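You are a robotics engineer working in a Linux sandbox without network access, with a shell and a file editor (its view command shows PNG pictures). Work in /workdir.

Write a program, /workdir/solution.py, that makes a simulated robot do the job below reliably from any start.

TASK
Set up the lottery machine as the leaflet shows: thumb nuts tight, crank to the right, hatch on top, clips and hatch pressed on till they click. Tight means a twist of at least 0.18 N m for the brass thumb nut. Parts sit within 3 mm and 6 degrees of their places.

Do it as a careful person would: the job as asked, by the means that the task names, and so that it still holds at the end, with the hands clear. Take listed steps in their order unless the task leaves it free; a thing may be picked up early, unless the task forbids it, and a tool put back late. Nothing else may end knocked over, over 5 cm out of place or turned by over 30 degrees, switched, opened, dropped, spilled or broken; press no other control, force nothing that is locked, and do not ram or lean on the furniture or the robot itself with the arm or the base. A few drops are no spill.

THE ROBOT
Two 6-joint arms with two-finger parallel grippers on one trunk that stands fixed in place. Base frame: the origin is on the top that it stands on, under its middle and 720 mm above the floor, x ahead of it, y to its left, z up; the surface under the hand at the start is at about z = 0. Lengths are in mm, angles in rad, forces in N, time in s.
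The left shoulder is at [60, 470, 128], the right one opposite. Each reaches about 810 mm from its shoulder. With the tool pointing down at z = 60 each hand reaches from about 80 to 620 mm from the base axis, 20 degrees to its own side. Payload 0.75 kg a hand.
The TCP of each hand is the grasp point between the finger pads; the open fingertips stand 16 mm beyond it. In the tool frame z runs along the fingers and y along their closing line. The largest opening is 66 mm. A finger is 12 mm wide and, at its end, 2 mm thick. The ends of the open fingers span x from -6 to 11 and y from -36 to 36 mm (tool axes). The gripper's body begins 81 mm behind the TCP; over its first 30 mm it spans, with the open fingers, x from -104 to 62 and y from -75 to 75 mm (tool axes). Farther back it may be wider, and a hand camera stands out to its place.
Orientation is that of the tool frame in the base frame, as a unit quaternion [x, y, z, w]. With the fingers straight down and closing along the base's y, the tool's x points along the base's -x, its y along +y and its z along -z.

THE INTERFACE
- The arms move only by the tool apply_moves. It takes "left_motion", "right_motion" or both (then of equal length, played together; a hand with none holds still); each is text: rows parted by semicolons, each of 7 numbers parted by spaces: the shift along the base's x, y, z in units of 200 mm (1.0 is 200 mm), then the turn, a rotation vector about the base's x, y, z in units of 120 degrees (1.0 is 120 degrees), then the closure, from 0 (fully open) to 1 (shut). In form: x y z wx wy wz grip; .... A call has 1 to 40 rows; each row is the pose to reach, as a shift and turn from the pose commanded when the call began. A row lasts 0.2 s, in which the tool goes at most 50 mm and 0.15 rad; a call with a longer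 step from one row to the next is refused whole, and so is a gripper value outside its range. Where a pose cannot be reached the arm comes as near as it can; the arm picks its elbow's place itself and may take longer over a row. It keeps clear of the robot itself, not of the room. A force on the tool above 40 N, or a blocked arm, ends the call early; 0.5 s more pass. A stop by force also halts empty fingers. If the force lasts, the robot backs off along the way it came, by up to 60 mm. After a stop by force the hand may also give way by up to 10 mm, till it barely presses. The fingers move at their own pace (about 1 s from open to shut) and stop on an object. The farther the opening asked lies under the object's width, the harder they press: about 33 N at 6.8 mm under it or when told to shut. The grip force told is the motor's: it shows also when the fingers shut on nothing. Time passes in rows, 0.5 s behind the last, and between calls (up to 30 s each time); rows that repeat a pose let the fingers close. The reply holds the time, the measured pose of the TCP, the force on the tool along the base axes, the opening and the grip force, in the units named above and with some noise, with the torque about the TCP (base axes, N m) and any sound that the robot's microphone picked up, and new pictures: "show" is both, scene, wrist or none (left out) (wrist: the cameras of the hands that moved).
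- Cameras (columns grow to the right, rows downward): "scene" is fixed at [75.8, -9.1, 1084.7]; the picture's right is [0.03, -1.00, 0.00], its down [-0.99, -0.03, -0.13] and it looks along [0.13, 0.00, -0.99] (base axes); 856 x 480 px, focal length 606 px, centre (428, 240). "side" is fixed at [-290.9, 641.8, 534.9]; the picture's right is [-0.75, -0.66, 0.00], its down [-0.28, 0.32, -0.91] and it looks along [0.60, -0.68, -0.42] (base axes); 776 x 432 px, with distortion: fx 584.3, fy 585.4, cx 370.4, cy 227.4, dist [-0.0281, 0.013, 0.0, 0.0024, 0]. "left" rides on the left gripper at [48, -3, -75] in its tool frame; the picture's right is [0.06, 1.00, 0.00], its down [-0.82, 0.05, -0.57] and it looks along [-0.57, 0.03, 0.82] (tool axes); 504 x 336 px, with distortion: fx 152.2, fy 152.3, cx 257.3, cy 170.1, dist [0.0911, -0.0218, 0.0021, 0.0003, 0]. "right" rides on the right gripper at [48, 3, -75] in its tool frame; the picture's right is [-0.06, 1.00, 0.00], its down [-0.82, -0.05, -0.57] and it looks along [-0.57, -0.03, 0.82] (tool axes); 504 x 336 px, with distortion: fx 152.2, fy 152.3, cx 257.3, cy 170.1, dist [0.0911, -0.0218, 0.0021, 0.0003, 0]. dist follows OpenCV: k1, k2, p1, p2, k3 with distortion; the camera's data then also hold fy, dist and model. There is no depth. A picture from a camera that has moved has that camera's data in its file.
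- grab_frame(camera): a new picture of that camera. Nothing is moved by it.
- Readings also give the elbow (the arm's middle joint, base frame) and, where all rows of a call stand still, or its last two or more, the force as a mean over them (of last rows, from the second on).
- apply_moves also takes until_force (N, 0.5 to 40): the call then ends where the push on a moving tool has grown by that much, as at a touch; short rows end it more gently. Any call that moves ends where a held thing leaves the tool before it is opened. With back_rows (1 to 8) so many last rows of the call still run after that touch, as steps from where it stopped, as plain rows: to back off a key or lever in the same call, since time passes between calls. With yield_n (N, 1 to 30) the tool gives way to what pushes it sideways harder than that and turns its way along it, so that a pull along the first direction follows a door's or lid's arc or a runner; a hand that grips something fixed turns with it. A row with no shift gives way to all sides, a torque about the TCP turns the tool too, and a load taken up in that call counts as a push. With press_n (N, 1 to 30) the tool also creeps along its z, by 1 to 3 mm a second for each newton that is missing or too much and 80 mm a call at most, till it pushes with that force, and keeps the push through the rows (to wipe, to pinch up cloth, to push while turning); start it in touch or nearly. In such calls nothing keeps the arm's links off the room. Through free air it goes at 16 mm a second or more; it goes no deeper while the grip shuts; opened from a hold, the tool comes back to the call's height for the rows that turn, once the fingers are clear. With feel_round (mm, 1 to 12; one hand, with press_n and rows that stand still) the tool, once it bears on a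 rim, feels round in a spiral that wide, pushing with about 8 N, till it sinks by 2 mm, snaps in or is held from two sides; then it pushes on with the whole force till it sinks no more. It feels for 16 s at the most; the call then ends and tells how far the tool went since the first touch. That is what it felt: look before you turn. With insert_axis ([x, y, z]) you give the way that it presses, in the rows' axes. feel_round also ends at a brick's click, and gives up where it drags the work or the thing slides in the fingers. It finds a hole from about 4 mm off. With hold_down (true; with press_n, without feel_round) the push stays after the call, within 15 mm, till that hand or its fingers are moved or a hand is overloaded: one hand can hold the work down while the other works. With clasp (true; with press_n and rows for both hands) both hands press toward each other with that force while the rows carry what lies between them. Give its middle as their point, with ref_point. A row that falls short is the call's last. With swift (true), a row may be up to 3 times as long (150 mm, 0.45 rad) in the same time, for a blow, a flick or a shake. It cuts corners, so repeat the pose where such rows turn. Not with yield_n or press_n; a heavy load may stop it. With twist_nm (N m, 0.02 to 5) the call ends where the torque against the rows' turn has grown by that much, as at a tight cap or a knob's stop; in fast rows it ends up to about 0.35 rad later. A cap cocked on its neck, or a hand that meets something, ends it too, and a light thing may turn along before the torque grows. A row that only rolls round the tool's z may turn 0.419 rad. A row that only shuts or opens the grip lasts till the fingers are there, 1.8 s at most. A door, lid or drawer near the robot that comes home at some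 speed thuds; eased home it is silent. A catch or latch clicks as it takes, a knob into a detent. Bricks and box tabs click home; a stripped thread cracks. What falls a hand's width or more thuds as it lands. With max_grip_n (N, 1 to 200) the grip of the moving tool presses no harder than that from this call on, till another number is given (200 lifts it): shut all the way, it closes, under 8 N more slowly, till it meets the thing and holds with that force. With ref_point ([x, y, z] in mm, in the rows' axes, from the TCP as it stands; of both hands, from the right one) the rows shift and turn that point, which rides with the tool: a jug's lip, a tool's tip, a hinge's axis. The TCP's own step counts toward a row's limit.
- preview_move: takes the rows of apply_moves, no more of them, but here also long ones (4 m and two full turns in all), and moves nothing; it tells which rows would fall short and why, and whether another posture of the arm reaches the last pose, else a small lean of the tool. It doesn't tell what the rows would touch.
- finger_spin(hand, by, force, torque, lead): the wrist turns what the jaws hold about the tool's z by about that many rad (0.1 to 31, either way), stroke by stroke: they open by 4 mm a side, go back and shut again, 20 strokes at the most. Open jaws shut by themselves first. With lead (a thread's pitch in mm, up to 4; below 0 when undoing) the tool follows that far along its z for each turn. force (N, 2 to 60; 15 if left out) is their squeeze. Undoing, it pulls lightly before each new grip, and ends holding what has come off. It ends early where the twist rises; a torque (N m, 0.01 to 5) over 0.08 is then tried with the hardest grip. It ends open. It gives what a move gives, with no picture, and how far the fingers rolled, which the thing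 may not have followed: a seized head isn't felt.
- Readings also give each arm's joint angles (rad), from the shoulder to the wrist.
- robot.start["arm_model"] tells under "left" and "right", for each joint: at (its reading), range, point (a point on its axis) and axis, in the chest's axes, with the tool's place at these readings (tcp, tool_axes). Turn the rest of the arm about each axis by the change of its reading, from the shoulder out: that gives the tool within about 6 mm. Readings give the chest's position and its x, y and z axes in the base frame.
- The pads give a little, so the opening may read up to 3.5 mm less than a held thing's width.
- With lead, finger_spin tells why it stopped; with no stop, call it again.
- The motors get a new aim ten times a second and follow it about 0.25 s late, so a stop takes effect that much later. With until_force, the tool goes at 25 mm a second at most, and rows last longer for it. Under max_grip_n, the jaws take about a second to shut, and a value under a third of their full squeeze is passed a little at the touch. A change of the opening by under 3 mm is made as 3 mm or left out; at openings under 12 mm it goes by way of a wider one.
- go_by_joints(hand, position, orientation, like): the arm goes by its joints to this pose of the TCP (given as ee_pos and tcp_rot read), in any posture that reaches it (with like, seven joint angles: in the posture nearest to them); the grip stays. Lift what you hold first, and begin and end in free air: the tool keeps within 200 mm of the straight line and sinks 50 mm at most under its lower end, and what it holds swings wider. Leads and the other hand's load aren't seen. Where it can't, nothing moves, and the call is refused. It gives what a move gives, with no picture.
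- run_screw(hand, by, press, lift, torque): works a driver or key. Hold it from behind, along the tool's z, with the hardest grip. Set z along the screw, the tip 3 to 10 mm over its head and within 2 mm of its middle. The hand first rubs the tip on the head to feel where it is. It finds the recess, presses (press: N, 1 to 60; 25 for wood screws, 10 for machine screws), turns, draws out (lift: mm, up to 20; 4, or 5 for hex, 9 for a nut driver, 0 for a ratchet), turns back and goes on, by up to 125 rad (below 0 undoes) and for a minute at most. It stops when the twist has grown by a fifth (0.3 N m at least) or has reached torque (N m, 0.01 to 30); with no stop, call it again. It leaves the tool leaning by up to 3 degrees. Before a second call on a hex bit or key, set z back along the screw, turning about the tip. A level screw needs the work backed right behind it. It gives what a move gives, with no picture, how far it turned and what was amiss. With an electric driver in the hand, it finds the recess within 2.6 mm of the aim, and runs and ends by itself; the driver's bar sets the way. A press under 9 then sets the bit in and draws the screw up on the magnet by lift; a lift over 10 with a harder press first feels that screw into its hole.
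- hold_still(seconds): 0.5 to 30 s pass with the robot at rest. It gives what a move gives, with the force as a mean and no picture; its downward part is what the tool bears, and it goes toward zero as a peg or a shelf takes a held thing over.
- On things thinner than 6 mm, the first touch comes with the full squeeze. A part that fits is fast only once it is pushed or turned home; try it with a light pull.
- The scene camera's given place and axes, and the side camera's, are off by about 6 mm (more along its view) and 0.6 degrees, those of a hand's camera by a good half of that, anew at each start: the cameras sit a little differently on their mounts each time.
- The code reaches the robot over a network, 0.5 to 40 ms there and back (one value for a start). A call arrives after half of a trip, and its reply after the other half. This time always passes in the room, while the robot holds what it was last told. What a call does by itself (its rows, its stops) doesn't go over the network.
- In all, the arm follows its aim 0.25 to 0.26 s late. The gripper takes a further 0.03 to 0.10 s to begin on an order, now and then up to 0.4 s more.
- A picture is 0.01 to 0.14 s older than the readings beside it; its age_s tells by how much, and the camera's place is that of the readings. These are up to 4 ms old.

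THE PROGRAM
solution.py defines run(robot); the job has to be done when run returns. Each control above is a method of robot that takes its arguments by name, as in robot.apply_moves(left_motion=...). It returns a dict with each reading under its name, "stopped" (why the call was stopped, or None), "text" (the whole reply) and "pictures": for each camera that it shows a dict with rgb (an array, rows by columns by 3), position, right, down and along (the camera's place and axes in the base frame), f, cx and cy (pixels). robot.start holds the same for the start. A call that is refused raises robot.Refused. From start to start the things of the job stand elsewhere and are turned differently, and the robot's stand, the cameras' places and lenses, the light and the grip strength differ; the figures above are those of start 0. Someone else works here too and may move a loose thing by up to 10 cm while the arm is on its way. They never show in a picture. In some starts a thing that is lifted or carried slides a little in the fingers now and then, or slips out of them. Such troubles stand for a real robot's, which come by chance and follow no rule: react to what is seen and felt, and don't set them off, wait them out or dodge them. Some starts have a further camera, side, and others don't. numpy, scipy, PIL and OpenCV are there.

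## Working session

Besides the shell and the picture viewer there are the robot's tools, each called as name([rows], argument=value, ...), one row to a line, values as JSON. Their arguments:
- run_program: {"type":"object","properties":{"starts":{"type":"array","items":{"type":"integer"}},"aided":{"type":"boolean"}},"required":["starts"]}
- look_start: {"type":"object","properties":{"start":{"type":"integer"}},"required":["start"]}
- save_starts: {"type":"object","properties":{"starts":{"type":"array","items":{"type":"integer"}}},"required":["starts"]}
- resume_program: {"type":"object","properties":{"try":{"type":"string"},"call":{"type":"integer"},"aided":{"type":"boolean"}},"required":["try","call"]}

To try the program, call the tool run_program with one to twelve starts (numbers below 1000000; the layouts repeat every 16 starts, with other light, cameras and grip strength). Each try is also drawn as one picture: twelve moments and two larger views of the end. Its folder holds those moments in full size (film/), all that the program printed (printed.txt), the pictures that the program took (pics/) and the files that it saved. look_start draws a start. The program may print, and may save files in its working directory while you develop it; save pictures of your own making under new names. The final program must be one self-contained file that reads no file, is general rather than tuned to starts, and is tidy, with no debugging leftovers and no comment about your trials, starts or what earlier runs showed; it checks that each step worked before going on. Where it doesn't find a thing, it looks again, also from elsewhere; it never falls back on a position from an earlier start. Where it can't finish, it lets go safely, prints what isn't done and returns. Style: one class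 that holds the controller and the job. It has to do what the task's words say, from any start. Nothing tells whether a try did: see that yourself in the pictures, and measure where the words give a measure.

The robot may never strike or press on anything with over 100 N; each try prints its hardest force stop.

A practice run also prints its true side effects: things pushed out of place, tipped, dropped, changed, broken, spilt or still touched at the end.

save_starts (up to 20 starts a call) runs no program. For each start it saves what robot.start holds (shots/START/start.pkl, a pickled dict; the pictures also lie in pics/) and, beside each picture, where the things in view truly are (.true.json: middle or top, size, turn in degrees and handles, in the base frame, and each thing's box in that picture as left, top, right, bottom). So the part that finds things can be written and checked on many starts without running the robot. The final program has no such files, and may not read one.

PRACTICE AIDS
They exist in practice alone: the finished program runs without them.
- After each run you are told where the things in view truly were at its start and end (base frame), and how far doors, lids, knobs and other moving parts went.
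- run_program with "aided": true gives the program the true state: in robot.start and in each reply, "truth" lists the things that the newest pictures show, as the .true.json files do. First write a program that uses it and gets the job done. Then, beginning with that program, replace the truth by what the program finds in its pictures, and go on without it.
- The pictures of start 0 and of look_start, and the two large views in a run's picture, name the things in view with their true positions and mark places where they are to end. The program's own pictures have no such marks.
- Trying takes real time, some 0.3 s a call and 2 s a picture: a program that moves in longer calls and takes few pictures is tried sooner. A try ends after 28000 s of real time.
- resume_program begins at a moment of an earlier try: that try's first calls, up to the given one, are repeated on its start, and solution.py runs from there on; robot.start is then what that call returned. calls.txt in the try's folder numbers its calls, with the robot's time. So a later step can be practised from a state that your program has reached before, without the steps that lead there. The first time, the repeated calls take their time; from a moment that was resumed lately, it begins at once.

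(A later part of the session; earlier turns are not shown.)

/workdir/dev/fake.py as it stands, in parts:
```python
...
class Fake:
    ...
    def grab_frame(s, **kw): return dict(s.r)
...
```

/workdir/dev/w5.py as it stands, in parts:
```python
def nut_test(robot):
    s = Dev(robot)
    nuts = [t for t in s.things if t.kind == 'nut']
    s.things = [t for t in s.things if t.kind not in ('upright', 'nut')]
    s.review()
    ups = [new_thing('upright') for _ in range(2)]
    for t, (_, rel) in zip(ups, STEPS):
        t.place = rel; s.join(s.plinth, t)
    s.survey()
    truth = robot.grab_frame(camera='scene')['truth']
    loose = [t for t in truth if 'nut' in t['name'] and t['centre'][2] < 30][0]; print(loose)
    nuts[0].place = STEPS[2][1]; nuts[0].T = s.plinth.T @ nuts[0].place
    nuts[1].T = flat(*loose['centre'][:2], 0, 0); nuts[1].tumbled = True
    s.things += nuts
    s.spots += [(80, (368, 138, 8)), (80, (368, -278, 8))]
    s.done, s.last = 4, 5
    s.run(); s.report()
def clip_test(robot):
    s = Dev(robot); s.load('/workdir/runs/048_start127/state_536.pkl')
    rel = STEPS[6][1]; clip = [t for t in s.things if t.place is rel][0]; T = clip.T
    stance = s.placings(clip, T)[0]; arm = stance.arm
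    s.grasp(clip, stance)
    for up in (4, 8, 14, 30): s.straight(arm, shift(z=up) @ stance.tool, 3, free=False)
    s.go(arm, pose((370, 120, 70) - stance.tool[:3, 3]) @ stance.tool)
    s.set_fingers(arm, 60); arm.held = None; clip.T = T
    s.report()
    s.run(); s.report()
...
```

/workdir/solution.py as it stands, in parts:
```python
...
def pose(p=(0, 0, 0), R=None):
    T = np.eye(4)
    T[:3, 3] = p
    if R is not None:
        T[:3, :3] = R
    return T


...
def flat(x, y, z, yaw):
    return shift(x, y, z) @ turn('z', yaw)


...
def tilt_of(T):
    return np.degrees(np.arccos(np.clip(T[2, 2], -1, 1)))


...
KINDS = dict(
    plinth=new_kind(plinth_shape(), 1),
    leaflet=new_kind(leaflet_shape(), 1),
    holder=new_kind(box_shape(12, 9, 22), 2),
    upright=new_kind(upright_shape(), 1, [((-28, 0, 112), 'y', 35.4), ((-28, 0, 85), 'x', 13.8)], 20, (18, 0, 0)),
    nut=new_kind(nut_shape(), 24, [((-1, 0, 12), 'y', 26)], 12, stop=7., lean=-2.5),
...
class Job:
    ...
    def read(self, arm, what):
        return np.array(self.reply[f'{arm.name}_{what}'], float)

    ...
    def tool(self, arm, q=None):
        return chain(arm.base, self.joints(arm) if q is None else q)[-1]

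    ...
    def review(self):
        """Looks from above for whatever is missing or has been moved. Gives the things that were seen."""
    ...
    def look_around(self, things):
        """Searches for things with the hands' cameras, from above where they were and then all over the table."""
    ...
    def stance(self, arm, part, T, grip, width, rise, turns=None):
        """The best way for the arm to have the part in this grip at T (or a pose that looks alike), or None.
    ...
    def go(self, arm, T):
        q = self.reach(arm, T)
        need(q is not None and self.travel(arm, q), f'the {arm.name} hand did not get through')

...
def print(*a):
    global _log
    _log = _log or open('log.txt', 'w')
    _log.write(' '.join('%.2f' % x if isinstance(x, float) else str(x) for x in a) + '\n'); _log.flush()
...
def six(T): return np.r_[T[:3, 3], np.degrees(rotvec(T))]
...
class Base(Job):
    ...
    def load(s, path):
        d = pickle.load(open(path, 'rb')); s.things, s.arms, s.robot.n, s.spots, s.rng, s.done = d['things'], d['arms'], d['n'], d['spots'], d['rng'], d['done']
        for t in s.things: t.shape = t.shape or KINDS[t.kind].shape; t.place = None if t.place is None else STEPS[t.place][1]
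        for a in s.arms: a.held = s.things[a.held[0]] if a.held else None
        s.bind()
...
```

```bash
cd /workdir && ls runs/049_start123 runs/049_start123/pics | head -60; cat src/g_sight.py
```

```text
runs/049_start123:
calls.txt
film
film.png
log.txt
pics
printed.txt
solution.py
v_0005.pkl
v_0007.pkl
v_0009.pkl
v_0011.pkl
v_0013.pkl
v_0015.pkl
v_0017.pkl
v_0023.pkl
v_0025.pkl
v_0027.pkl
v_0030.pkl
v_0032.pkl
v_0034.pkl
v_0036.pkl
v_0039.pkl
v_0041.pkl
v_0043.pkl
v_0045.pkl

runs/049_start123/pics:
263_scene.json
263_scene.png
264_scene.json
264_scene.png
267_left.json
267_left.png
269_left.json
269_left.png
271_left.json
271_left.png
274_left.json
274_left.png
276_left.json
276_left.png
278_left.json
278_left.png
280_left.json
280_left.png
283_scene.json
283_scene.png
286_right.json
286_right.png
288_right.json
288_right.png
290_right.json
290_right.png
294_right.json
294_right.png
296_right.json
296_right.png
298_right.json
298_right.png

    # ------------------------------------------------------------ looking with the hands
    def look(self, arm):
        """A picture of the hand's camera, placed by the arm's calibration."""
        self.send(arm, [], show='wrist')
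        v = new_view(self.reply['pictures'][arm.name])
        v.q, v.width = self.joints(arm), float(self.read(arm, 'grip_width'))
        self.place_camera(arm, v)
        return v

    def place_camera(self, arm, v):
        v.tool = self.tool(arm, v.q)
        v.T = v.tool @ arm.mount
        v.robot = [(hand_shape(round(v.width), False), v.tool)]
        v.load = [(arm.held.shape, v.tool @ arm.hold)] if arm.held else []

    def overview(self):
        v = new_view(self.robot.grab_frame(camera='scene')['pictures']['scene'])
        v.robot, v.from_afar = FIXTURES[1:], True
        for arm in self.arms:
            q = self.joints(arm)
            v.robot += self.movers(arm, q) + [(UPPER_ARM, chain(arm.base, q)[1])]
        return v

    def in_front(self, v, thing, T):
        """What may hide the thing in this view, were it at T."""
        eye, end = v.T[:3, 3], put(T, thing.shape.middle)
        line = np.linspace(eye, end, 50)
        return [(s, B) for s, B in v.robot + v.load + self.obstacles(thing)
                if norm(line - put(B, s.middle)).min() < s.radius + thing.shape.radius]

    def find_mount(self, arm, views):
        """Where the camera sits on the hand, from the fingers' outlines in some of its pictures."""
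        v = new_view(self.reply['pictures'][arm.name])
        v.tone, v.T = np.mean([view.tone for view in views], 0), arm.mount
        fits = [fit(v, finger_outline(OPEN), HERE, [], v.T, spread(3, 3, 5, .25, .25, .25), self.rng) for _ in range(3)]
        best = max(fits, key=lambda f: f.score)
        if best.score > .4:
            arm.mount = inv(best.T) @ arm.mount
        return best.score > .4

    def viewpoints(self, arm, count):
        """Well spread postures from which the hand's camera sees the plinth."""
        others, found = self.surroundings(arm), []
        middle = put(self.plinth.T, (0, 0, TOP))
        azimuth = np.degrees(np.arctan2(*(middle - arm.base)[1::-1]))
        for _ in range(3000):
            lean, tilt, spin, ahead, far = self.rng.uniform((-80, 0, -130, 10, 110), (80, 45, 130, 70, 170))
            T = pose(middle) @ turn('z', azimuth + lean) @ turn('y', -tilt) @ turn('z', spin - lean) @ DOWN
            q = self.reach(arm, T @ shift(-ahead, 0, -far), .15)
            if q is not None and self.room(self.links(arm, q, OPEN), others, 45) >= 45:
                found.append(q)
            if len(found) == 60:
                break
        found, chosen = np.array(found), [int(np.argmin([abs(q[3]) + abs(q[5]) for q in found]))]
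        while len(chosen) < count:
            gaps = norm((found[:, None] - found[chosen]) * (3, 2, 1.5, 2, 1.5, .8))
            chosen.append(int(gaps.min(1).argmax()))
        return sorted(found[chosen], key=lambda q: q[5] * arm.side)

    def fit_plinth(self, arm, v, sigma, tries):
        """Keeps with the view the best fit of the plinth in it, as the plinth's pose in the camera's frame."""
        self.place_camera(arm, v)
        others = self.in_front(v, self.plinth, self.plinth.T)
        for rng in [self.rng] * tries or [None]:
            f = fit(v, self.plinth.shape, self.plinth.T, others, v.T, sigma, rng)
            f = fit(v, self.plinth.shape, f.T, others, f.T, spread(9, 9, 9, 3, 3, 3), reaches=(1.5, 1.5))
            if f.score > v.score:
                v.score, v.plinth = f.score, inv(v.T) @ f.T
                v.weights = np.linalg.cholesky(np.linalg.inv(np.linalg.inv(f.H + np.eye(6) * 1e-3) * .25 +
                                                             np.diag(spread(.2, .2, .2, .06, .06, .06) ** 2))).T

    def solve_arm(self, arm, views, mount):
        """Fits the joints' zeros, the base and the mount to the views. Gives each view's misfit."""
        sigma = np.r_[np.radians([3, 1, 1, 3, 2, 2]), 20, 20, 2, spread(.4, .4, .4, .25, .25, .25)]
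        read = [v.q - arm.zero for v in views]

        def misfits(x):
            zero, base, change = np.split(x * sigma, [6, 9])
            return np.array([v.weights @ unscrew(inv(chain(arm.shoulder + base, q + zero)[-1] @ mount @ screw(change)
                                                     @ v.plinth) @ self.plinth.T) for v, q in zip(views, read)])

        def cost(x):
            r = misfits(x)
            return np.r_[(r / (1 + (r ** 2).sum(1, keepdims=True) / 30) ** .4).ravel(), x]

        x = least_squares(lambda x: np.r_[misfits(x).ravel() / 5, x], np.zeros(15), loss='soft_l1', max_nfev=20).x
        x = least_squares(cost, x, max_nfev=30).x
        arm.zero, base, change = np.split(x * sigma, [6, 9])
        arm.base, arm.mount = arm.shoulder + base, mount @ screw(change)
        for v, q in zip(views, read):
            v.q = q + arm.zero
        return norm(misfits(x))

    def calibrate(self, arm):
        """Learns how the arm truly stands to its readings, from views of the plinth."""
        views, mount = [], None
        for count in (7, 4, 4):
            for q in self.viewpoints(arm, count):
                if self.travel(arm, q, 40):
                    views.append(self.look(arm))
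                    views[-1].score = -1
            if mount is None and self.find_mount(arm, views):
                mount = arm.mount
            if mount is None:
                continue
            for sigma, tries in ((spread(9, 9, 7, 3, 3, 3), 2), (spread(3, 3, 3, 1, 1, 1), 1),
                                 (spread(2, 2, 2, .5, .5, .5), 0)):
                for v in views:
                    self.fit_plinth(arm, v, sigma, tries)
                    v.distances = None
                misfits = self.solve_arm(arm, views, mount)
            if sum(m < 6 and v.score > .25 for m, v in zip(misfits, views)) >= 6:
                return True
        return False

    def best_fit(self, v, thing, T, others, pivot, sigma, good):
        """A plain fit, or where that is not good, the best of some searches."""
        best = fit(v, thing.shape, T, others, pivot, sigma)
        for widen in (1, 1.5, 2.5):
            if best.score < good:
                wider = sigma * np.where(sigma > spread(2, 2, 2, .9, .9, .9), widen, 1)
                f = fit(v, thing.shape, T, others, pivot, wider, self.rng)
                best = f if f.score > best.score + .02 else best
        return best

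    def see_machine(self, v):
        """Corrects the pose of the plinth, and with it of all that is set on it."""
        level = flat(*self.plinth.T[:2, 3], 0, yaw_of(self.plinth.T))
        f = self.best_fit(v, self.plinth, level, self.in_front(v, self.plinth, level), level, STANDING, .45)
        if f.count > 30 and f.score > .3:
            self.move_machine(f.T)
        return f

    def move_machine(self, T):
        for thing in self.things:
            if thing.place is not None:
                thing.T = T @ inv(self.plinth.T) @ thing.T
        self.plinth.T = T

    def see_held(self, arm, v):
        """Corrects where the held part sits in the hand. The more it has slid, the more clearly that has to show."""
        shape, pad, T, v.load = arm.held.shape, v.tool @ shift(*PAD), v.tool @ arm.hold, []
        others = self.in_front(v, arm.held, T)
        best = still = fit(v, shape, T, others, pad, IN_HAND / 5)
        for sigma, tries, gain, good in ((IN_HAND, 0, .02, 1), (1.5 * IN_HAND, 3, .06, .5), (SLID, 4, .12, .4)):
            for rng in ([self.rng] * tries or [None]) if best.score < good else ():
                f = fit(v, shape, T, others, pad, sigma, rng)
                if f.score > max(best.score, still.score + gain):
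                    if not tries or match(v, tints(v), shape, f.T)[0] > match(v, tints(v), shape, best.T)[0] - .05:
                        best = f
        if best.score > .25:
            arm.hold = inv(v.tool) @ best.T
        v.load = [(shape, v.tool @ arm.hold)]
        return best

    def turned_over(self, arm, v):
        """Tells, and notes, whether a held nut or clip shows to be the other way up than it was taken for."""
        def best(T):
            return max((fit(v, arm.held.shape, T, v.robot, v.tool @ shift(*PAD), spread(3, 1, 3, 1, 5, 1), rng)
                        for rng in (None, self.rng, self.rng)), key=lambda f: f.proof)

        if arm.held.kind in ('nut', 'clip'):
            twin = best(v.tool @ arm.hold @ shift(z=3) @ KINDS[arm.held.kind].twin)
            if twin.proof > best(v.tool @ arm.hold).proof + 3.5:
                arm.hold = inv(v.tool) @ twin.T
                return True
        return False

    def see_part(self, v, part, sigma):
        """Corrects the pose of a part on the machine. Tells whether it was seen."""
        pivot = part.T @ shift(*KINDS[part.kind].key)
        f = self.best_fit(v, part, part.T, self.in_front(v, part, part.T), pivot, sigma, .55)
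        if f.score > .3:
            part.T = f.T
        return f.score > .3

    def see_drum(self, v):
        """Corrects how far the drum has turned in its slots. Tells whether it was seen there."""
        axle = self.plinth.T @ self.drum.place @ shift(z=70)
        T = inv(axle) @ self.drum.T
        self.drum.T = axle @ turn('x', np.degrees(np.arctan2(T[2, 1], T[2, 2]))) @ shift(z=-70)
        return self.see_part(v, self.drum, spread(1.5, 1.2, .5, 8, .3, 1.5))

    def clip_gone(self, v, clip):
        """Whether the place of a clip's back is in view and shows nothing black."""
        back = put(clip.T, [(x, y, 19) for x in (-5, 0, 5) for y in np.linspace(-17, 17, 7)])
        shows = unhidden(v, back, v.robot + [(self.drum.shape, self.drum.T)])
        return shows.mean() > .3 and sample(tints(v)['black'], project(v, put(inv(v.T), back[shows]))).mean() < .18

    def see_seat(self, v, name):
        f = self.see_machine(v)
        need(self.see_drum(v) if name == 'hatch' else f.score > .3 and f.count > 30, 'the machine is not where it was')

    # ------------------------------------------------------------ finding the things
    def on_plinth(self, point):
        return self.plinth.T is not None and (np.abs(put(inv(self.plinth.T), point)[:2]) < (120, 95)).all()

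    def in_socket(self, part, T):
        """The sign stands only in a socket: that of the plinth, or its holder on a board."""
        return part.kind == 'sign' and tilt_of(T) < 10

    def dish_way_up(self, v, T, others, before):
        """T or its twin: the dish's hollow shows light and shade, its bottom is plain. In doubt it is as before."""
        eye, twin = v.T[:3, 3], KINDS['dish'].twin
        facing = max((T, T @ twin), key=lambda B: put(inv(B), eye)[2])
        grid = np.array([(x, y, 22) for x in np.linspace(-37, 37, 30) for y in np.linspace(-20, 20, 17)])
        shows = unhidden(v, put(facing, grid), others)
        if v.from_afar or shows.mean() < .4 or unit(put(inv(facing), eye) - (0, 0, 22))[2] < .25:
            return max((T, T @ twin), key=lambda B: B[:3, 2] @ before[:3, 2])
        shade = np.log(sample(v.tone, project(v, put(inv(v.T) @ facing, grid[shows])))[:, 1] + 5)
        uneven = shade - grid[shows] @ np.linalg.lstsq(grid[shows], shade, rcond=None)[0]
        return facing if np.percentile(np.abs(uneven), 75) > .17 else facing @ twin

    def refine(self, v, maps, thing, T, loose):
        """Fits a thing that lies about at T, level on the table, a board or the plinth, or else leaning."""
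        shape, eye, middle = thing.shape, v.T[:3, 3], put(T, thing.shape.centroid)
        kind = KINDS[thing.kind]
        up = max((put(A, rest[2, :3]) for rest in kind.rests[thing.tumbled] for A in kind.alike), key=T[2, :3].dot)
        level = pose(middle) @ screw(np.r_[0, 0, 0, rotation_onto(T[:3, :3] @ up, (0, 0, 1))]) @ pose(-middle) @ T
        part, others, fits = bool(kind.grips), self.in_front(v, thing, T), []
        floors = (shape.low[2],) if not part else (TOP, TOP + 8) if self.on_plinth(middle) else (BOARD, 0)
        upright = self.in_socket(thing, level) and not thing.tumbled
        for floor in floors[:1] if upright else floors:
            along = pose((eye - middle) * (floor - lowest(shape, level)) / (eye - middle)[2])
            sigma = spread(loose, loose, .7, .3, .3, 6)
            fits.append(fit(v, shape, along @ level, others, along @ pose(middle), sigma, self.rng))
        best = max(fits, key=lambda f: f.score)
        for start in (best.T, T) if part and not upright and best.score < .7 else ():
            f = fit(v, shape, start, others, pose(put(start, shape.centroid)), spread(3, 3, 3, 9, 9, 4), self.rng)
            leans = tilt_of(f.T @ inv(level)) > 220 / shape.radius
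            best = f if leans and f.score > max(best.score, max(f.score for f in fits) + .07) else best
        ways = [fit(v, shape, best.T @ A, others, best.T, STANDING / 10, reaches=(1.5,)) for A in (HERE, kind.twin)]
        turns = len(kind.alike)
        if turns == 1 or thing.tumbled and thing.kind == 'clip':
            best = ways[1] if ways[1].proof > ways[0].proof + 3.5 else best
        if thing.kind == 'dish':
            best.T = self.dish_way_up(v, best.T, others, HERE if thing.T is None else thing.T)
        if turns > 2 and tilt_of(best.T) < 45:
            best.T = best.T @ turn('z', -yaw_of(best.T))
        best.cover = match(v, maps, shape, best.T)[0]
        best.quality = min(best.score, .8) * min(best.cover + .1, .8) * (best.count > 12)
        return best

    def find(self, v, maps, thing, near, within):
        """Searches a view for a thing; gives its best fit, or None."""
        kind = KINDS[thing.kind]
        model = SimpleNamespace(shape=thing.shape, alike=kind.alike)
        pixels, best = blobs(v, maps, thing.shape, near, within, 16), None
        for rests in (kind.rests[thing.tumbled][:1], kind.rests[thing.tumbled][1:]):
            tried, candidates = [], guesses(v, maps, model, rests, pixels)
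            for score, T in candidates:
                if score < max(.2, .7 * candidates[0][0]) or len(tried) > 6 or tried and best.quality > .5:
                    break
                if not any(self.alike(thing, T, other, 8, 20) for other in tried):
                    tried.append(T)
                    f = self.refine(v, maps, thing, T, 2 + thing.shape.radius / 25)
                    f.quality -= .06 * (tilt_of(f.T) > 23 and not thing.tumbled)
                    best = f if not best or f.quality > best.quality else best
            if best and best.quality > (.55 if thing.tumbled else SURE):
                break
        return best

    def alike(self, thing, A, B, mm, degrees):
        """Whether the thing looks about the same at these two poses."""
        turns = KINDS[thing.kind].alike
        angle = tilt_of(inv(A) @ B) if len(turns) > 2 else np.degrees(min(norm(rotvec(inv(A) @ B @ t)) for t in turns))
        return angle < degrees and norm(put(A - B, thing.shape.centroid)) < mm

    def spot(self, v, thing, within=150, least=FOUND, slack=0):
        """Looks for a thing where it was, then round about, and notes a change of over slack mm. Gives the quality."""
        maps, known = unexplained(v, self.obstacles(thing)), thing.T is not None
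        best = self.refine(v, maps, thing, thing.T, 5) if known else None
        if not best or best.quality < (.55 if thing.tumbled else SURE):
            f = self.find(v, maps, thing, *((put(thing.T, thing.shape.centroid), within) if known else ((250, 0), 700)))
            best = f if f and f.quality > (max(least, best.quality + .05) if best else FOUND) else best
        if not best or best.quality < STILL_THERE:
            return 0.
        ways = (best.T, best.T @ KINDS[thing.kind].twin)
        if not (known and any(self.alike(thing, thing.T, T, slack, slack) for T in ways)):
            if thing is self.plinth:
                self.move_machine(flat(*best.T[:2, 3], 0, yaw_of(best.T)))
            else:
                thing.T = best.T
        return best.quality

    def covered(self, v, thing):
        """The share of a thing that the robot hides in this view."""
        skin, eye = put(thing.T, thing.shape.skin), v.T[:3, 3]
        return sum(hides(shape, put(inv(T), skin), put(inv(T), eye)).mean() for shape, T in v.robot)

    def review(self):
        """Looks from above for whatever is missing or has been moved. Gives the things that were seen."""
        v, seen = self.overview(), []
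        for thing in list(self.things):
            if thing.place is None and thing.kind in KIT and not any(thing is arm.held for arm in self.arms):
                hidden = thing.T is not None and self.covered(v, thing) > .25
                if not hidden and self.spot(v, thing, 300 if thing.tumbled else 150, .38, 10):
                    seen.append(thing)
        return seen

    def look_around(self, things):
        """Searches for things with the hands' cameras, from above where they were and then all over the table."""
        best = {id(thing): 0. for thing in things}
        for x, y in [thing.T[:2, 3] for thing in things if thing.T is not None] + LOOKOUTS:
            arm = self.arms[int(y < 0)]
            wanted = [thing for thing in things if best[id(thing)] < SURE]
            if not wanted:
                break
            self.park(self.partner(arm))
            azimuth = np.degrees(np.arctan2(y - arm.base[1], x - arm.base[0]))
            postures = [self.reach(arm, flat(x, y, z, azimuth) @ shift(-back) @ DOWN, .05)
                        for z in (220, 290) for back in (0, 60)]
            others = self.surroundings(arm)
            q = next((q for q in postures if q is not None and self.room(self.movers(arm, q), others, 30) >= 30), None)
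            if q is not None and self.travel(arm, q, 30):
                v = self.look(arm)
                for thing in wanted:
                    best[id(thing)] = max(best[id(thing)], self.spot(v, thing, 700, max(FOUND, best[id(thing)])))
        for thing in things:
            if not best[id(thing)] and KINDS[thing.kind].grips:
                thing.T = None
        for arm in self.arms:
            self.park(arm)
```

```bash
cd /workdir && python3 - <<'E'
import re
p='dev/w5.py'; t=open(p).read()
t=t.replace("""    truth = robot.grab_frame(camera='scene')['truth']
    loose = [t for t in truth if 'nut' in t['name'] and t['centre'][2] < 30][0]; print(loose)
""","")
t=t.replace("""    nuts[1].T = flat(*loose['centre'][:2], 0, 0); nuts[1].tumbled = True
    s.things += nuts
""","""    nuts[1].T = flat(300, -190, 0, 0); nuts[1].tumbled = True
    s.things += nuts
    s.review(); s.look_around([nuts[1]]); print('loose nut', six(nuts[1].T))
    if tilt_of(nuts[1].T) > 90: nuts[1].T = nuts[1].T @ KINDS['nut'].twin
    print('taken as', six(nuts[1].T))
""")
t=t.replace("""    s.go(arm, pose((370, 120, 70) - stance.tool[:3, 3]) @ stance.tool)
""","""    for spot in ((400, -330, 70), (420, -280, 70), (330, -400, 70), (420, -20, 70), (430, -200, 70), (370, 40, 70)):
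        try:
            s.go(arm, pose(spot - stance.tool[:3, 3]) @ stance.tool); print('dropping at', spot); break
        except Exception as e: print(spot, e)
""")
open(p,'w').write(t); print(t)
E
./mk dev/x4.py dev/w5.py; python3 - <<'E'
import pickle, numpy as np
import sys; sys.path.insert(0,'/workdir')
import solution as S
d=pickle.load(open('/workdir/runs/048_start127/state_536.pkl','rb'))
for t in d['things']: print(t.kind, None if t.T is None else S.six(t.T).round(), t.place)
print(d['done'], d['spots'])
E
```

```text
def nut_test(robot):
    s = Dev(robot)
    nuts = [t for t in s.things if t.kind == 'nut']
    s.things = [t for t in s.things if t.kind not in ('upright', 'nut')]
    s.review()
    ups = [new_thing('upright') for _ in range(2)]
    for t, (_, rel) in zip(ups, STEPS):
        t.place = rel; s.join(s.plinth, t)
    s.survey()
    nuts[0].place = STEPS[2][1]; nuts[0].T = s.plinth.T @ nuts[0].place
    nuts[1].T = flat(300, -190, 0, 0); nuts[1].tumbled = True
    s.things += nuts
    s.review(); s.look_around([nuts[1]]); print('loose nut', six(nuts[1].T))
    if tilt_of(nuts[1].T) > 90: nuts[1].T = nuts[1].T @ KINDS['nut'].twin
    print('taken as', six(nuts[1].T))
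    s.spots += [(80, (368, 138, 8)), (80, (368, -278, 8))]
    s.done, s.last = 4, 5
    s.run(); s.report()
def clip_test(robot):
    s = Dev(robot); s.load('/workdir/runs/048_start127/state_536.pkl')
    rel = STEPS[6][1]; clip = [t for t in s.things if t.place is rel][0]; T = clip.T
    stance = s.placings(clip, T)[0]; arm = stance.arm
    s.grasp(clip, stance)
    for up in (4, 8, 14, 30): s.straight(arm, shift(z=up) @ stance.tool, 3, free=False)
    for spot in ((400, -330, 70), (420, -280, 70), (330, -400, 70), (420, -20, 70), (430, -200, 70), (370, 40, 70)):
        try:
            s.go(arm, pose(spot - stance.tool[:3, 3]) @ stance.tool); print('dropping at', spot); break
        except Exception as e: print(spot, e)
    s.set_fingers(arm, 60); arm.held = None; clip.T = T
    s.report()
    s.run(); s.report()
def run(robot):
    (nut_test if robot.start['time_s'] < 800 else clip_test)(robot)

plinth [ 277. -175.    0.   -0.    0.  -82.] None
leaflet [ 568. -177.    0.   -0.   -0.  -89.] None
drum [ 316. -170.   64.   -0.    0.  -80.] 5
dish [ 219. -184.   23.    1.    1.   98.] 4
hatch [237. 143.   8.  -0.  -0.  -0.] None
nut [ 329. -255.   30.   -0.    0.   98.] 3
nut [305. -84.  30.  -0.   1. -82.] 2
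bell [196. 235.  15.  -0. -17.  -0.] None
sign [ 385. -505.    8.   -0.    0.   90.] None
clip [ 323. -209.  141.   -0.    0.  -82.] 7
clip [ 311. -130.  141.    0.    0.   98.] 6
10 [(np.float64(82.0441954071097), (np.float64(325.76800992167983), np.float64(35.817371136114026), np.float64(7.9659779340606915))), (np.float64(82.0441954071097), (np.float64(379.3708837330476), np.float64(-364.5930450835731), np.float64(7.044681904302666))), (np.float64(20.511703976023053), (np.float64(232.22684555114066), np.float64(31.192855715784447), np.float64(8.409371372646767))), (np.float64(20.511703976023053), (np.float64(183.47472229342773), np.float64(-361.09019901644757), np.float64(8.089158105400468))), (np.float64(51.43928459844674), (np.float64(279.5349649969563), np.float64(-411.33888601697356), np.float64(8.562529497251978))), (np.float64(122.85179078873861), (np.float64(358.9599691852886), np.float64(214.1676156171419), np.float64(6.823986802394471))), (np.float64(122.85179078873861), (np.float64(328.13754769120175), np.float64(36.814476751135686), np.float64(7.804828999872458))), (np.float64(26.0471207621879), (np.float64(244.23100488379697), np.float64(75.31368203528243), np.float64(8.316000545342197))), (np.float64(26.0471207621879), (np.float64(217.34217826466605), np.float64(-486.9296853846217), np.float64(7.56282450644755)))]
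```

View /workdir/runs/049_start123/pics/263_scene.png

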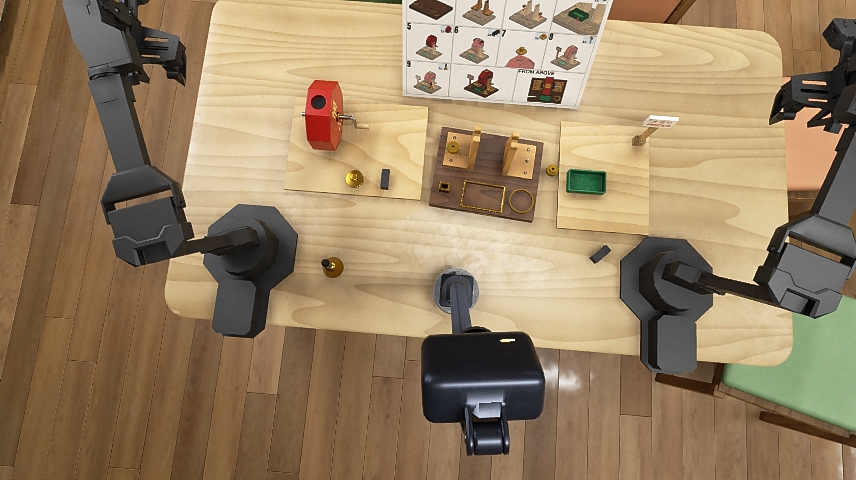

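```bash
cd /workdir && python3 - <<'E'
import json, numpy as np
c=json.load(open('runs/049_start123/pics/263_scene.json')); print(c)
p=np.array(c['position']); d=np.array(c['along'])+np.array(c['right'])*(551-c['cx'])/c['f']+np.array(c['down'])*(170-c['cy'])/c['f']
print(p+d*(8-p[2])/d[2])
E
```

```text
{'position': [-69.8, 52.4, 1118.3], 'right': [0.0794, -0.9968, 0.0], 'down': [-0.983, -0.0783, -0.1658], 'along': [0.1653, 0.0132, -0.9862], 'f': 499.7, 'cx': 428.0, 'cy': 240.0, 'age_s': 0.082}
[ 302.09335371 -202.63163501    8.        ]
```

```bash
cd /workdir && sed -i 's/flat(300, -190, 0, 0)/flat(302, -203, 0, 0)/' dev/w5.py && ./mk dev/x4.py dev/w5.py && md5sum solution.py
```

```text
c442051834d999baafbb038503c8dfd7  solution.py
```

resume_program(try="047_start123", call=224, aided=true)

```text
start 123: the program ran to its end; ended at 1121 s after 252 calls; force stops 0; side effects: none; picture: runs/051_start123/film.png
truly, at the start (base frame, mm): lottery plinth middle [278.0, -52.0, 23.0], turned -95.0 degrees; drum upright middle [380.0, 138.0, 71.0], turned 90.0 degrees; drum upright middle [380.0, -278.0, 71.0], turned -90.0 degrees; red lottery drum middle [362.0, 299.0, 78.0], turned -90.0 degrees; green ball dish middle [275.0, -280.0, 19.0], turned -90.0 degrees; prize sign middle [385.0, -400.0, 78.0], turned -90.0 degrees; brass hand bell middle [34.0, 279.0, 47.0], turned 133.0 degrees; brass thumb nut middle [245.0, 120.0, 17.0], turned -90.0 degrees; black axle clip middle [245.0, 180.0, 18.0], turned -90.0 degrees; brass thumb nut middle [195.0, -295.0, 17.0], turned -90.0 degrees; black axle clip middle [112.0, -320.0, 10.0], turned -136.0 degrees; gold drum hatch middle [240.0, 250.0, 22.0], turned -90.0 degrees; large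 lottery parts board middle [320.0, 255.0, 4.0], turned -90.0 degrees; lottery machine leaflet middle [555.0, -50.0, 133.0], turned -90.0 degrees; small lottery parts board middle [295.0, -325.0, 15.0], turned -90.0 degrees
truly, at the end (base frame, mm): lottery plinth middle [278.0, -52.0, 23.0], turned -95.0 degrees; drum upright middle [324.0, 12.0, 84.0], turned 85.0 degrees; drum upright middle [311.0, -123.0, 85.0], turned -95.0 degrees; red lottery drum middle [362.0, 299.0, 78.0], turned -90.0 degrees; green ball dish middle [275.0, -280.0, 19.0], turned -90.0 degrees; prize sign middle [385.0, -400.0, 78.0], turned -90.0 degrees; brass hand bell middle [34.0, 279.0, 47.0], turned 133.0 degrees; brass thumb nut middle [325.0, 30.0, 38.0], turned -131.0 degrees; black axle clip middle [245.0, 180.0, 18.0], turned -90.0 degrees; brass thumb nut middle [310.0, -141.0, 38.0], turned -6.0 degrees; black axle clip middle [112.0, -320.0, 10.0], turned -136.0 degrees; gold drum hatch middle [240.0, 250.0, 22.0], turned -90.0 degrees; small lottery parts board middle [295.0, -325.0, 15.0], turned -90.0 degrees; lottery machine leaflet middle [555.0, -50.0, 133.0], turned -90.0 degrees; large lottery parts board middle [320.0, 255.0, 4.0], turned -90.0 degrees
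```

resume_program(try="048_start127", call=536, aided=true)

```text
start 127: the program ran to its end; ended at 1605 s after 250 calls; force stops 0; side effects: none; picture: runs/052_start127/film.png
truly, at the start (base frame, mm): lottery plinth middle [278.0, -169.0, 23.0], turned -82.0 degrees; drum upright middle [380.0, 38.0, 71.0], turned 90.0 degrees; drum upright middle [380.0, -378.0, 71.0], turned -90.0 degrees; red lottery drum middle [362.0, 199.0, 78.0], turned -90.0 degrees; green ball dish middle [280.0, -406.0, 19.0], turned 169.0 degrees; prize sign middle [385.0, -500.0, 78.0], turned -90.0 degrees; brass hand bell middle [187.0, 244.0, 52.0], turned 10.0 degrees; brass thumb nut middle [233.0, 36.0, 17.0], turned -33.0 degrees; black axle clip middle [245.0, 80.0, 18.0], turned -90.0 degrees; brass thumb nut middle [184.0, -356.0, 17.0], turned -168.0 degrees; black axle clip middle [218.0, -482.0, 18.0], turned 95.0 degrees; gold drum hatch middle [240.0, 150.0, 22.0], turned -90.0 degrees; large lottery parts board middle [320.0, 155.0, 4.0], turned -90.0 degrees; lottery machine leaflet middle [558.0, -173.0, 133.0], turned -89.0 degrees; small lottery parts board middle [295.0, -425.0, 15.0], turned -90.0 degrees
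truly, at the end (base frame, mm): lottery plinth middle [278.0, -169.0, 23.0], turned -82.0 degrees; drum upright middle [307.0, -96.0, 84.0], turned 97.0 degrees; drum upright middle [327.0, -230.0, 84.0], turned -82.0 degrees; red lottery drum middle [320.0, -183.0, 134.0], turned -80.0 degrees; green ball dish middle [220.0, -177.0, 33.0], turned 99.0 degrees; prize sign middle [211.0, -87.0, 92.0], turned 98.0 degrees; brass hand bell middle [237.0, -261.0, 69.0], turned -14.0 degrees; brass thumb nut middle [305.0, -78.0, 38.0], turned 154.0 degrees; black axle clip middle [310.0, -124.0, 150.0], turned -81.0 degrees; brass thumb nut middle [330.0, -248.0, 38.0], turned -118.0 degrees; black axle clip middle [323.0, -202.0, 150.0], turned 98.0 degrees; gold drum hatch middle [316.0, -163.0, 210.0], turned -35.0 degrees; small lottery parts board middle [295.0, -425.0, 15.0], turned -90.0 degrees
```

```bash
cd /workdir && cp tmp/final_v2.py solution.py && for d in runs/051* runs/052*; do echo $d; cat $d/printed.txt | tail; cut -c1-200 $d/log.txt | grep -v '^   see\|^     roll' | tail -90; done
```

```text
runs/051_start123
   spot 1 plinth q 0.42 [280. -53.   0.  -0.  -0. -95.]
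   spot 1 leaflet q 0.44 [556. -55.   0.   0.   0. -90.]
   spot 1 drum q 0.57 [366. 316.  -0.   0.   0. -90.]
   spot 1 dish q 0.55 [ 279. -283.   -0.   -0.   -0.   90.]
   spot 1 hatch q 0.54 [244. 247.  -0.  -0.  -0.   0.]
   spot 1 bell q 0.46 [ 38. 274.   8.  -0.   0.   0.]
   spot 1 sign q 0.45 [ 384. -399.    8.    0.    0.   90.]
   spot 1 clip q 0.61 [ 114. -319.    0.   -0.    0.   43.]
   spot 1 clip q 0.60 [246. 175.   8.   0.  -0.  90.]
calibrated left True [ 0.9 -0.3 -0.3 -4.3  0.3  2.3] [ 5.9  3.8 -1.3]
calibrated right True [ 0.1  0.4 -0.1 -2.4 -0.6 -2. ] [-4.5  1.9 -1.5]
   spot 50 nut q 0.49 by [-1.5 -4.4 -0.1  0.  -0.   0. ]
loose nut [ 300.54 -207.41   -0.06    0.     -0.01    0.  ]
taken as [ 300.54 -207.41   -0.06    0.     -0.01    0.  ]
  plan nut [ 301. -207.   -0.    0.   -0.    0.] right lean 2 cost 2.5 final 0.2s
   spot 54 nut q 0.27 by [ 1.6  2.3 -0.  -0.   0.   0. ]
  TURNED OVER nut 59
  plan nut [ 367. -278.   23. -166.  -69.    0.] right lean 48 cost 5.2 STOPOVER [ 371. -268.   21.   80.   62.  -80.] 1.9s
   spot 78 nut q 0.50 by [ 0.2  0.7  1.8  0.  -0.2 -0. ]
  plan nut [ 371. -268.   19.   80.   62.  -80.] right lean 42 cost 0.9 STOPOVER [ 362. -274.   13.   57.  -18.  135.] 2.2s
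   spot 100 nut q 0.53 by [-4.2 -1.3  1.6  0.1  0.   0.6]
  plan nut [ 363. -273.   12.   57.  -18.  135.] right lean 42 cost 2.5 STOPOVER [ 368. -278.    8.   -0.    0. -105.] 0.9s
   spot 119 nut q 0.53 by [ 0.1 -0.3  0.7 -0.2  0.3 -0.7]
  plan nut [ 368. -278.    6.   -0.   -0. -105.] right lean 2 cost 2.5 final 0.1s
   spot 138 nut q 0.55 by [ -0.6  -1.5   1.6   0.1   0.2 105. ]
   spot 140 nut q 0.60 by [-0.4  0.7  0.1  0.   0.  -0. ]
   down 150 [-0.4  0.1  6.1] F [-0.6 -2.1  0. ] w 25.7
  nut 156 up 5.9 miss 0.7 [([310.0, -141.0, 44.0], -36.0)]
  nut 173 up 5.5 miss 0.3 [([310.0, -141.0, 44.0], 14.0)]
  nut 190 up 4.5 miss 0.3 [([310.0, -141.0, 43.0], 87.0)]
  nut 200 up 3.7 miss 0.5 [([310.0, -141.0, 42.0], 133.0)]
  nut 210 up 2.6 miss 0.2 [([310.0, -141.0, 41.0], 177.0)]
  nut 222 up 1.8 miss 0.8 [([310.0, -141.0, 40.0], -138.0)]
  nut 232 up 0.8 miss 0.7 [([310.0, -141.0, 39.0], -93.0)]
  nut 242 up 0.2 miss 0.4 [([310.0, -141.0, 38.0], -2.0)]
  TIGHT running 0.14
== nut done at call 251, t=1120.7, cpu=61
END upright[-68  40  84] y-180 t0 upright[68 39 85] y0 t0 drum[-357   53   78] y5 t0 dish[227  17  19] y5 t0 sign[337 137  78] y5 t0 bell[-308 -272   47] y-132 t0 nut[-86  40  38] y-36 t0 clip[-228  -
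runs/052_start127
   drum tilt -5.6 [ 0.4  8.5 -0.9] [('ry drum', [320.0, -184.0, 134.0], -81.0, 5)]
   call 545 ['heard: pop']
dropping at (400, -330, 70)
END upright[-68  40  84] y179 t0 upright[67 40 84] y0 t0 drum[ 21  40 134] y1 t8 dish[  0 -58  33] y-180 t0 sign[343  61  78] y-8 t0 bell[-422  -32   52] y92 t18 nut[-86  40  38] y-124 t0 clip[141 115
   drum tilt -7.3 [ 0.9  9.8 -1. ] [('ry drum', [320.0, -184.0, 134.0], -81.0, 8)]
  clip gone False
  clip gone True
clip: a clip has come off
  RECOVER clip 553
   spot 559 clip q 0.52 by [  94.1 -166.9 -133.     0.1   -0.4   10.7]
  recovered 559 [('le clip', [411.0, -293.0, 9.0], -70.0, 90), ('le clip', [323.0, -202.0, 150.0], 98.0, 0)]
  plan clip [ 406. -296.    8.    0.   -0.  109.] right lean 20 cost 1.2 final 0.5s
   spot 562 clip q 0.56 by [   3.9   -0.4  -10.7   42.8 -119.2 -126.7]
clip: the clip cannot be gripped as planned
  RECOVER clip 562
   spot 570 clip q 0.60 by [  0.2  -1.8   2.8 -43.5 119.3 126.9]
  recovered 571 [('le clip', [411.0, -293.0, 9.0], -70.0, 90), ('le clip', [323.0, -202.0, 150.0], 98.0, 0)]
  plan clip [ 410. -298.    0.   -0.   -0.  110.] right lean 20 cost 1.2 final 0.5s
   spot 574 clip q 0.51 by [ -0.1   0.6  -0.7 -17.8  -7.5  -0.6]
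   spot 576 clip q 0.49 by [  -0.4    1.7   -2.1   50.2 -136.7 -103.2]
clip: the clip cannot be gripped as planned
  RECOVER clip 576
  recovered 582 [('le clip', [411.0, -293.0, 9.0], -70.0, 90), ('le clip', [323.0, -202.0, 150.0], 98.0, 0)]
  plan clip [ 414. -307.    9.  -54.  -78.  -54.] right lean 0 cost 2.3 STOPOVER [ 317.   28.   17. -104.  -38. -104.] 2.9s
   spot 589 clip q 0.56 by [ 0.2 -0.3  0.1  0.   0.   0.5]
  plan clip [ 316.   28.   18. -104.  -38. -104.] left lean 50 cost 3.5 final 0.4s
   spot 613 clip q 0.61 by [-1.2  0.5 -1.6  0.1 -0.1  1. ]
   down 633 [-1.1  0.4  0.7] F [ 2.3 -3.4 -2.2] w 44.2
   down 634 [-1.2  0.6  0.8] F [-0.6 -1.7  0. ] w 44.2
   call 639 ['heard: snap']
  pressed True Fz [6, 10, 14, 17, 18, 2]
   down 640 [ 1.1  0.6 -1.3] F [ 4.1 -7.1  2.1] w 44.2
   drum tilt -11.2 [ 0.9 15.1 -2.1] [('ry drum', [320.0, -184.0, 134.0], -81.0, 11)]
  clip gone False
  clip gone False
== clip done at call 647, t=1306.8, cpu=41
   drum tilt -11.2 [ 0.7 15.1 -1.8] [('ry drum', [320.0, -184.0, 134.0], -81.0, 11)]
   drum tilt -11.1 [ 0.7 15.  -1.8] [('ry drum', [320.0, -184.0, 134.0], -81.0, 11)]
   drum tilt -0.9 [ 0.1  0.8 -0.4] [('ry drum', [320.0, -183.0, 134.0], -80.0, 1)]
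== drum done at call 666, t=1358.8, cpu=47
  plan hatch [237. 143.   8.  -0.  -0.  -0.] right lean 29 cost 1.4 final 0.4s
   spot 669 hatch q 0.52 by [ 2.4  1.7 -0.1 -0.   0.1 -0. ]
   drum tilt -0.5 [ 0.5  1.  -0.2] [('ry drum', [320.0, -183.0, 134.0], -80.0, 1)]
   drum tilt -0.6 [-0.2  1.1 -0.3] [('ry drum', [320.0, -183.0, 134.0], -80.0, 1)]
   down 686 [ 0.4 -0.7 -1.1] F [ 0.1  0.1 -2.6] w 15.1
   down 687 [ 0.1  0.4 -1.4] F [5.  3.3 4.7] w 15.1
   call 690 ['heard: snap']
  pressed True Fz [10, 17, 19, 1]
   down 691 [ 1.5  0.8 -2.4] F [4.5 3.7 1.4] w 15.1
== hatch done at call 693, t=1401.8, cpu=49
   drum tilt -1.5 [ 1.3  1.5 -0.5] [('ry drum', [320.0, -184.0, 134.0], -81.0, 1)]
   drum tilt -1.3 [ 1.1  1.1 -0.5] [('ry drum', [320.0, -184.0, 134.0], -81.0, 1)]
   drum tilt 0.7 [ 1.1 -1.  -0.5] [('ry drum', [320.0, -184.0, 134.0], -80.0, 1)]
== drum done at call 710, t=1439.3, cpu=55
  plan sign [ 385. -505.    8.   -0.    0.   90.] right lean 20 cost 0.9 final 0.2s
   spot 713 sign q 0.46 by [-0.2 -0.5 -0.6  0.2 -0.   0.7]
   down 732 [-0.2 -0.4 18.8] F [-1.1 -0.7 -0.9] w 7.0
   down 733 [-0.2 -0.3 10.1] F [ 0.2  1.9 -1.3] w 7.0
   down 734 [-0.3 -0.6  4. ] F [ 2.2  3.9 -0.9] w 7.0
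   down 735 [-2.6  1.4  0.6] F [ 0.  -0.7  1.2] w 7.0
  SITS sign [-0.4 -0.4  0.7 -0.6  0.5 -0.1] [('upright', [307.0, -96.0, 84.0], 97.0, 0), ('upright', [327.0, -230.0, 84.0], -82.0, 0), ('ry drum', [320.0, -184.0, 134.0], -80.0, 4), ('ze sign', [211.0
== sign done at call 738, t=1493.0, cpu=58
  plan bell [196. 235.  15.  -0. -17.  -0.] right lean 50 cost 3.1 final 0.7s
   spot 742 bell q 0.55 by [ 3.9  5.1 -7.5  0.3 -0.1  0.1]
   spot 744 bell q 0.53 by [-0.2 -0.2 -0.2  0.2  0.   0. ]
   down 759 [-0.6  1.1  1. ] F [ 3.5  2.8 -4. ] w 14.3
   down 760 [-2.2  3.   1.4] F [-1.2 -1.2  4.8] w 14.3
  SITS bell [-1.3  0.8  0.9 -0.2  0.5 -0. ] [('upright', [307.0, -96.0, 84.0], 97.0, 0), ('upright', [327.0, -230.0, 84.0], -82.0, 0), ('ry drum', [319.0, -184.0, 134.0], -81.0, 12), ('nd bell', [237.
== bell done at call 763, t=1537.8, cpu=61
   drum tilt 11.2 [  1.5 -15.6  -1.9] [('ry drum', [319.0, -184.0, 134.0], -81.0, 12)]
  clip gone False
  clip gone False
== clip done at call 767, t=1556.1, cpu=64
   drum tilt 11.2 [  1.3 -15.6  -2.1] [('ry drum', [319.0, -184.0, 134.0], -81.0, 12)]
   drum tilt 11.0 [  0.5 -15.3  -2.1] [('ry drum', [319.0, -184.0, 134.0], -81.0, 12)]
   drum tilt -0.0 [ 0.4 -0.2 -0.5] [('ry drum', [320.0, -183.0, 134.0], -80.0, 0)]
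== drum done at call 784, t=1598.3, cpu=71
== hands done at call 785, t=1604.8, cpu=71
END upright[-68  39  84] y179 t0 upright[67 40 84] y0 t0 drum[ 20  40 134] y2 t0 dish[  0 -59  33] y-179 t0 sign[-91 -55  92] y-180 t0 bell[ 85 -53  69] y68 t0 nut[-86  39  38] y-124 t0 clip[-40  38 1
```

```bash
cd /workdir && ./mkfinal && python3 dev/lint.py && cp solution.py tmp/final_v3.py && md5sum solution.py tmp/final_v3.py && ls runs | tail -4
```

```text
2054 solution.py
9b3efb8adbca3c4221d782b2561bfe67  solution.py
unused globals ['run']
unused methods []
unknown self attrs set()
9b3efb8adbca3c4221d782b2561bfe67  solution.py
9b3efb8adbca3c4221d782b2561bfe67  tmp/final_v3.py
049_start123
050_start127
051_start123
052_start127
```

```bash
cd /workdir && for d in runs/047_* runs/048_* runs/051_* runs/052_*; do echo "$(stat -c %y $d/solution.py | cut -c12-19) $(stat -c %y $d/film.png | cut -c12-19) $d $(wc -l < $d/calls.txt)"; done | sort -k2
```

```text
06:18:44 00:00:00 runs/047_start123 471
06:19:11 00:00:00 runs/047_start124 628
06:19:13 00:00:00 runs/047_start125 670
06:19:11 00:00:00 runs/047_start127 915
06:18:18 00:00:00 runs/047_start128 661
06:18:18 00:00:00 runs/047_start129 652
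06:19:08 00:00:00 runs/047_start130 667
06:18:43 00:00:00 runs/047_start131 669
06:18:14 00:00:00 runs/047_start132 676
06:18:18 00:00:00 runs/047_start133 675
06:18:46 00:00:00 runs/047_start142 688
06:18:46 00:00:00 runs/047_start158 640
08:00:49 00:00:00 runs/048_start127 537
09:24:02 00:00:00 runs/051_start123 476
09:40:17 00:00:00 runs/052_start127 786
```

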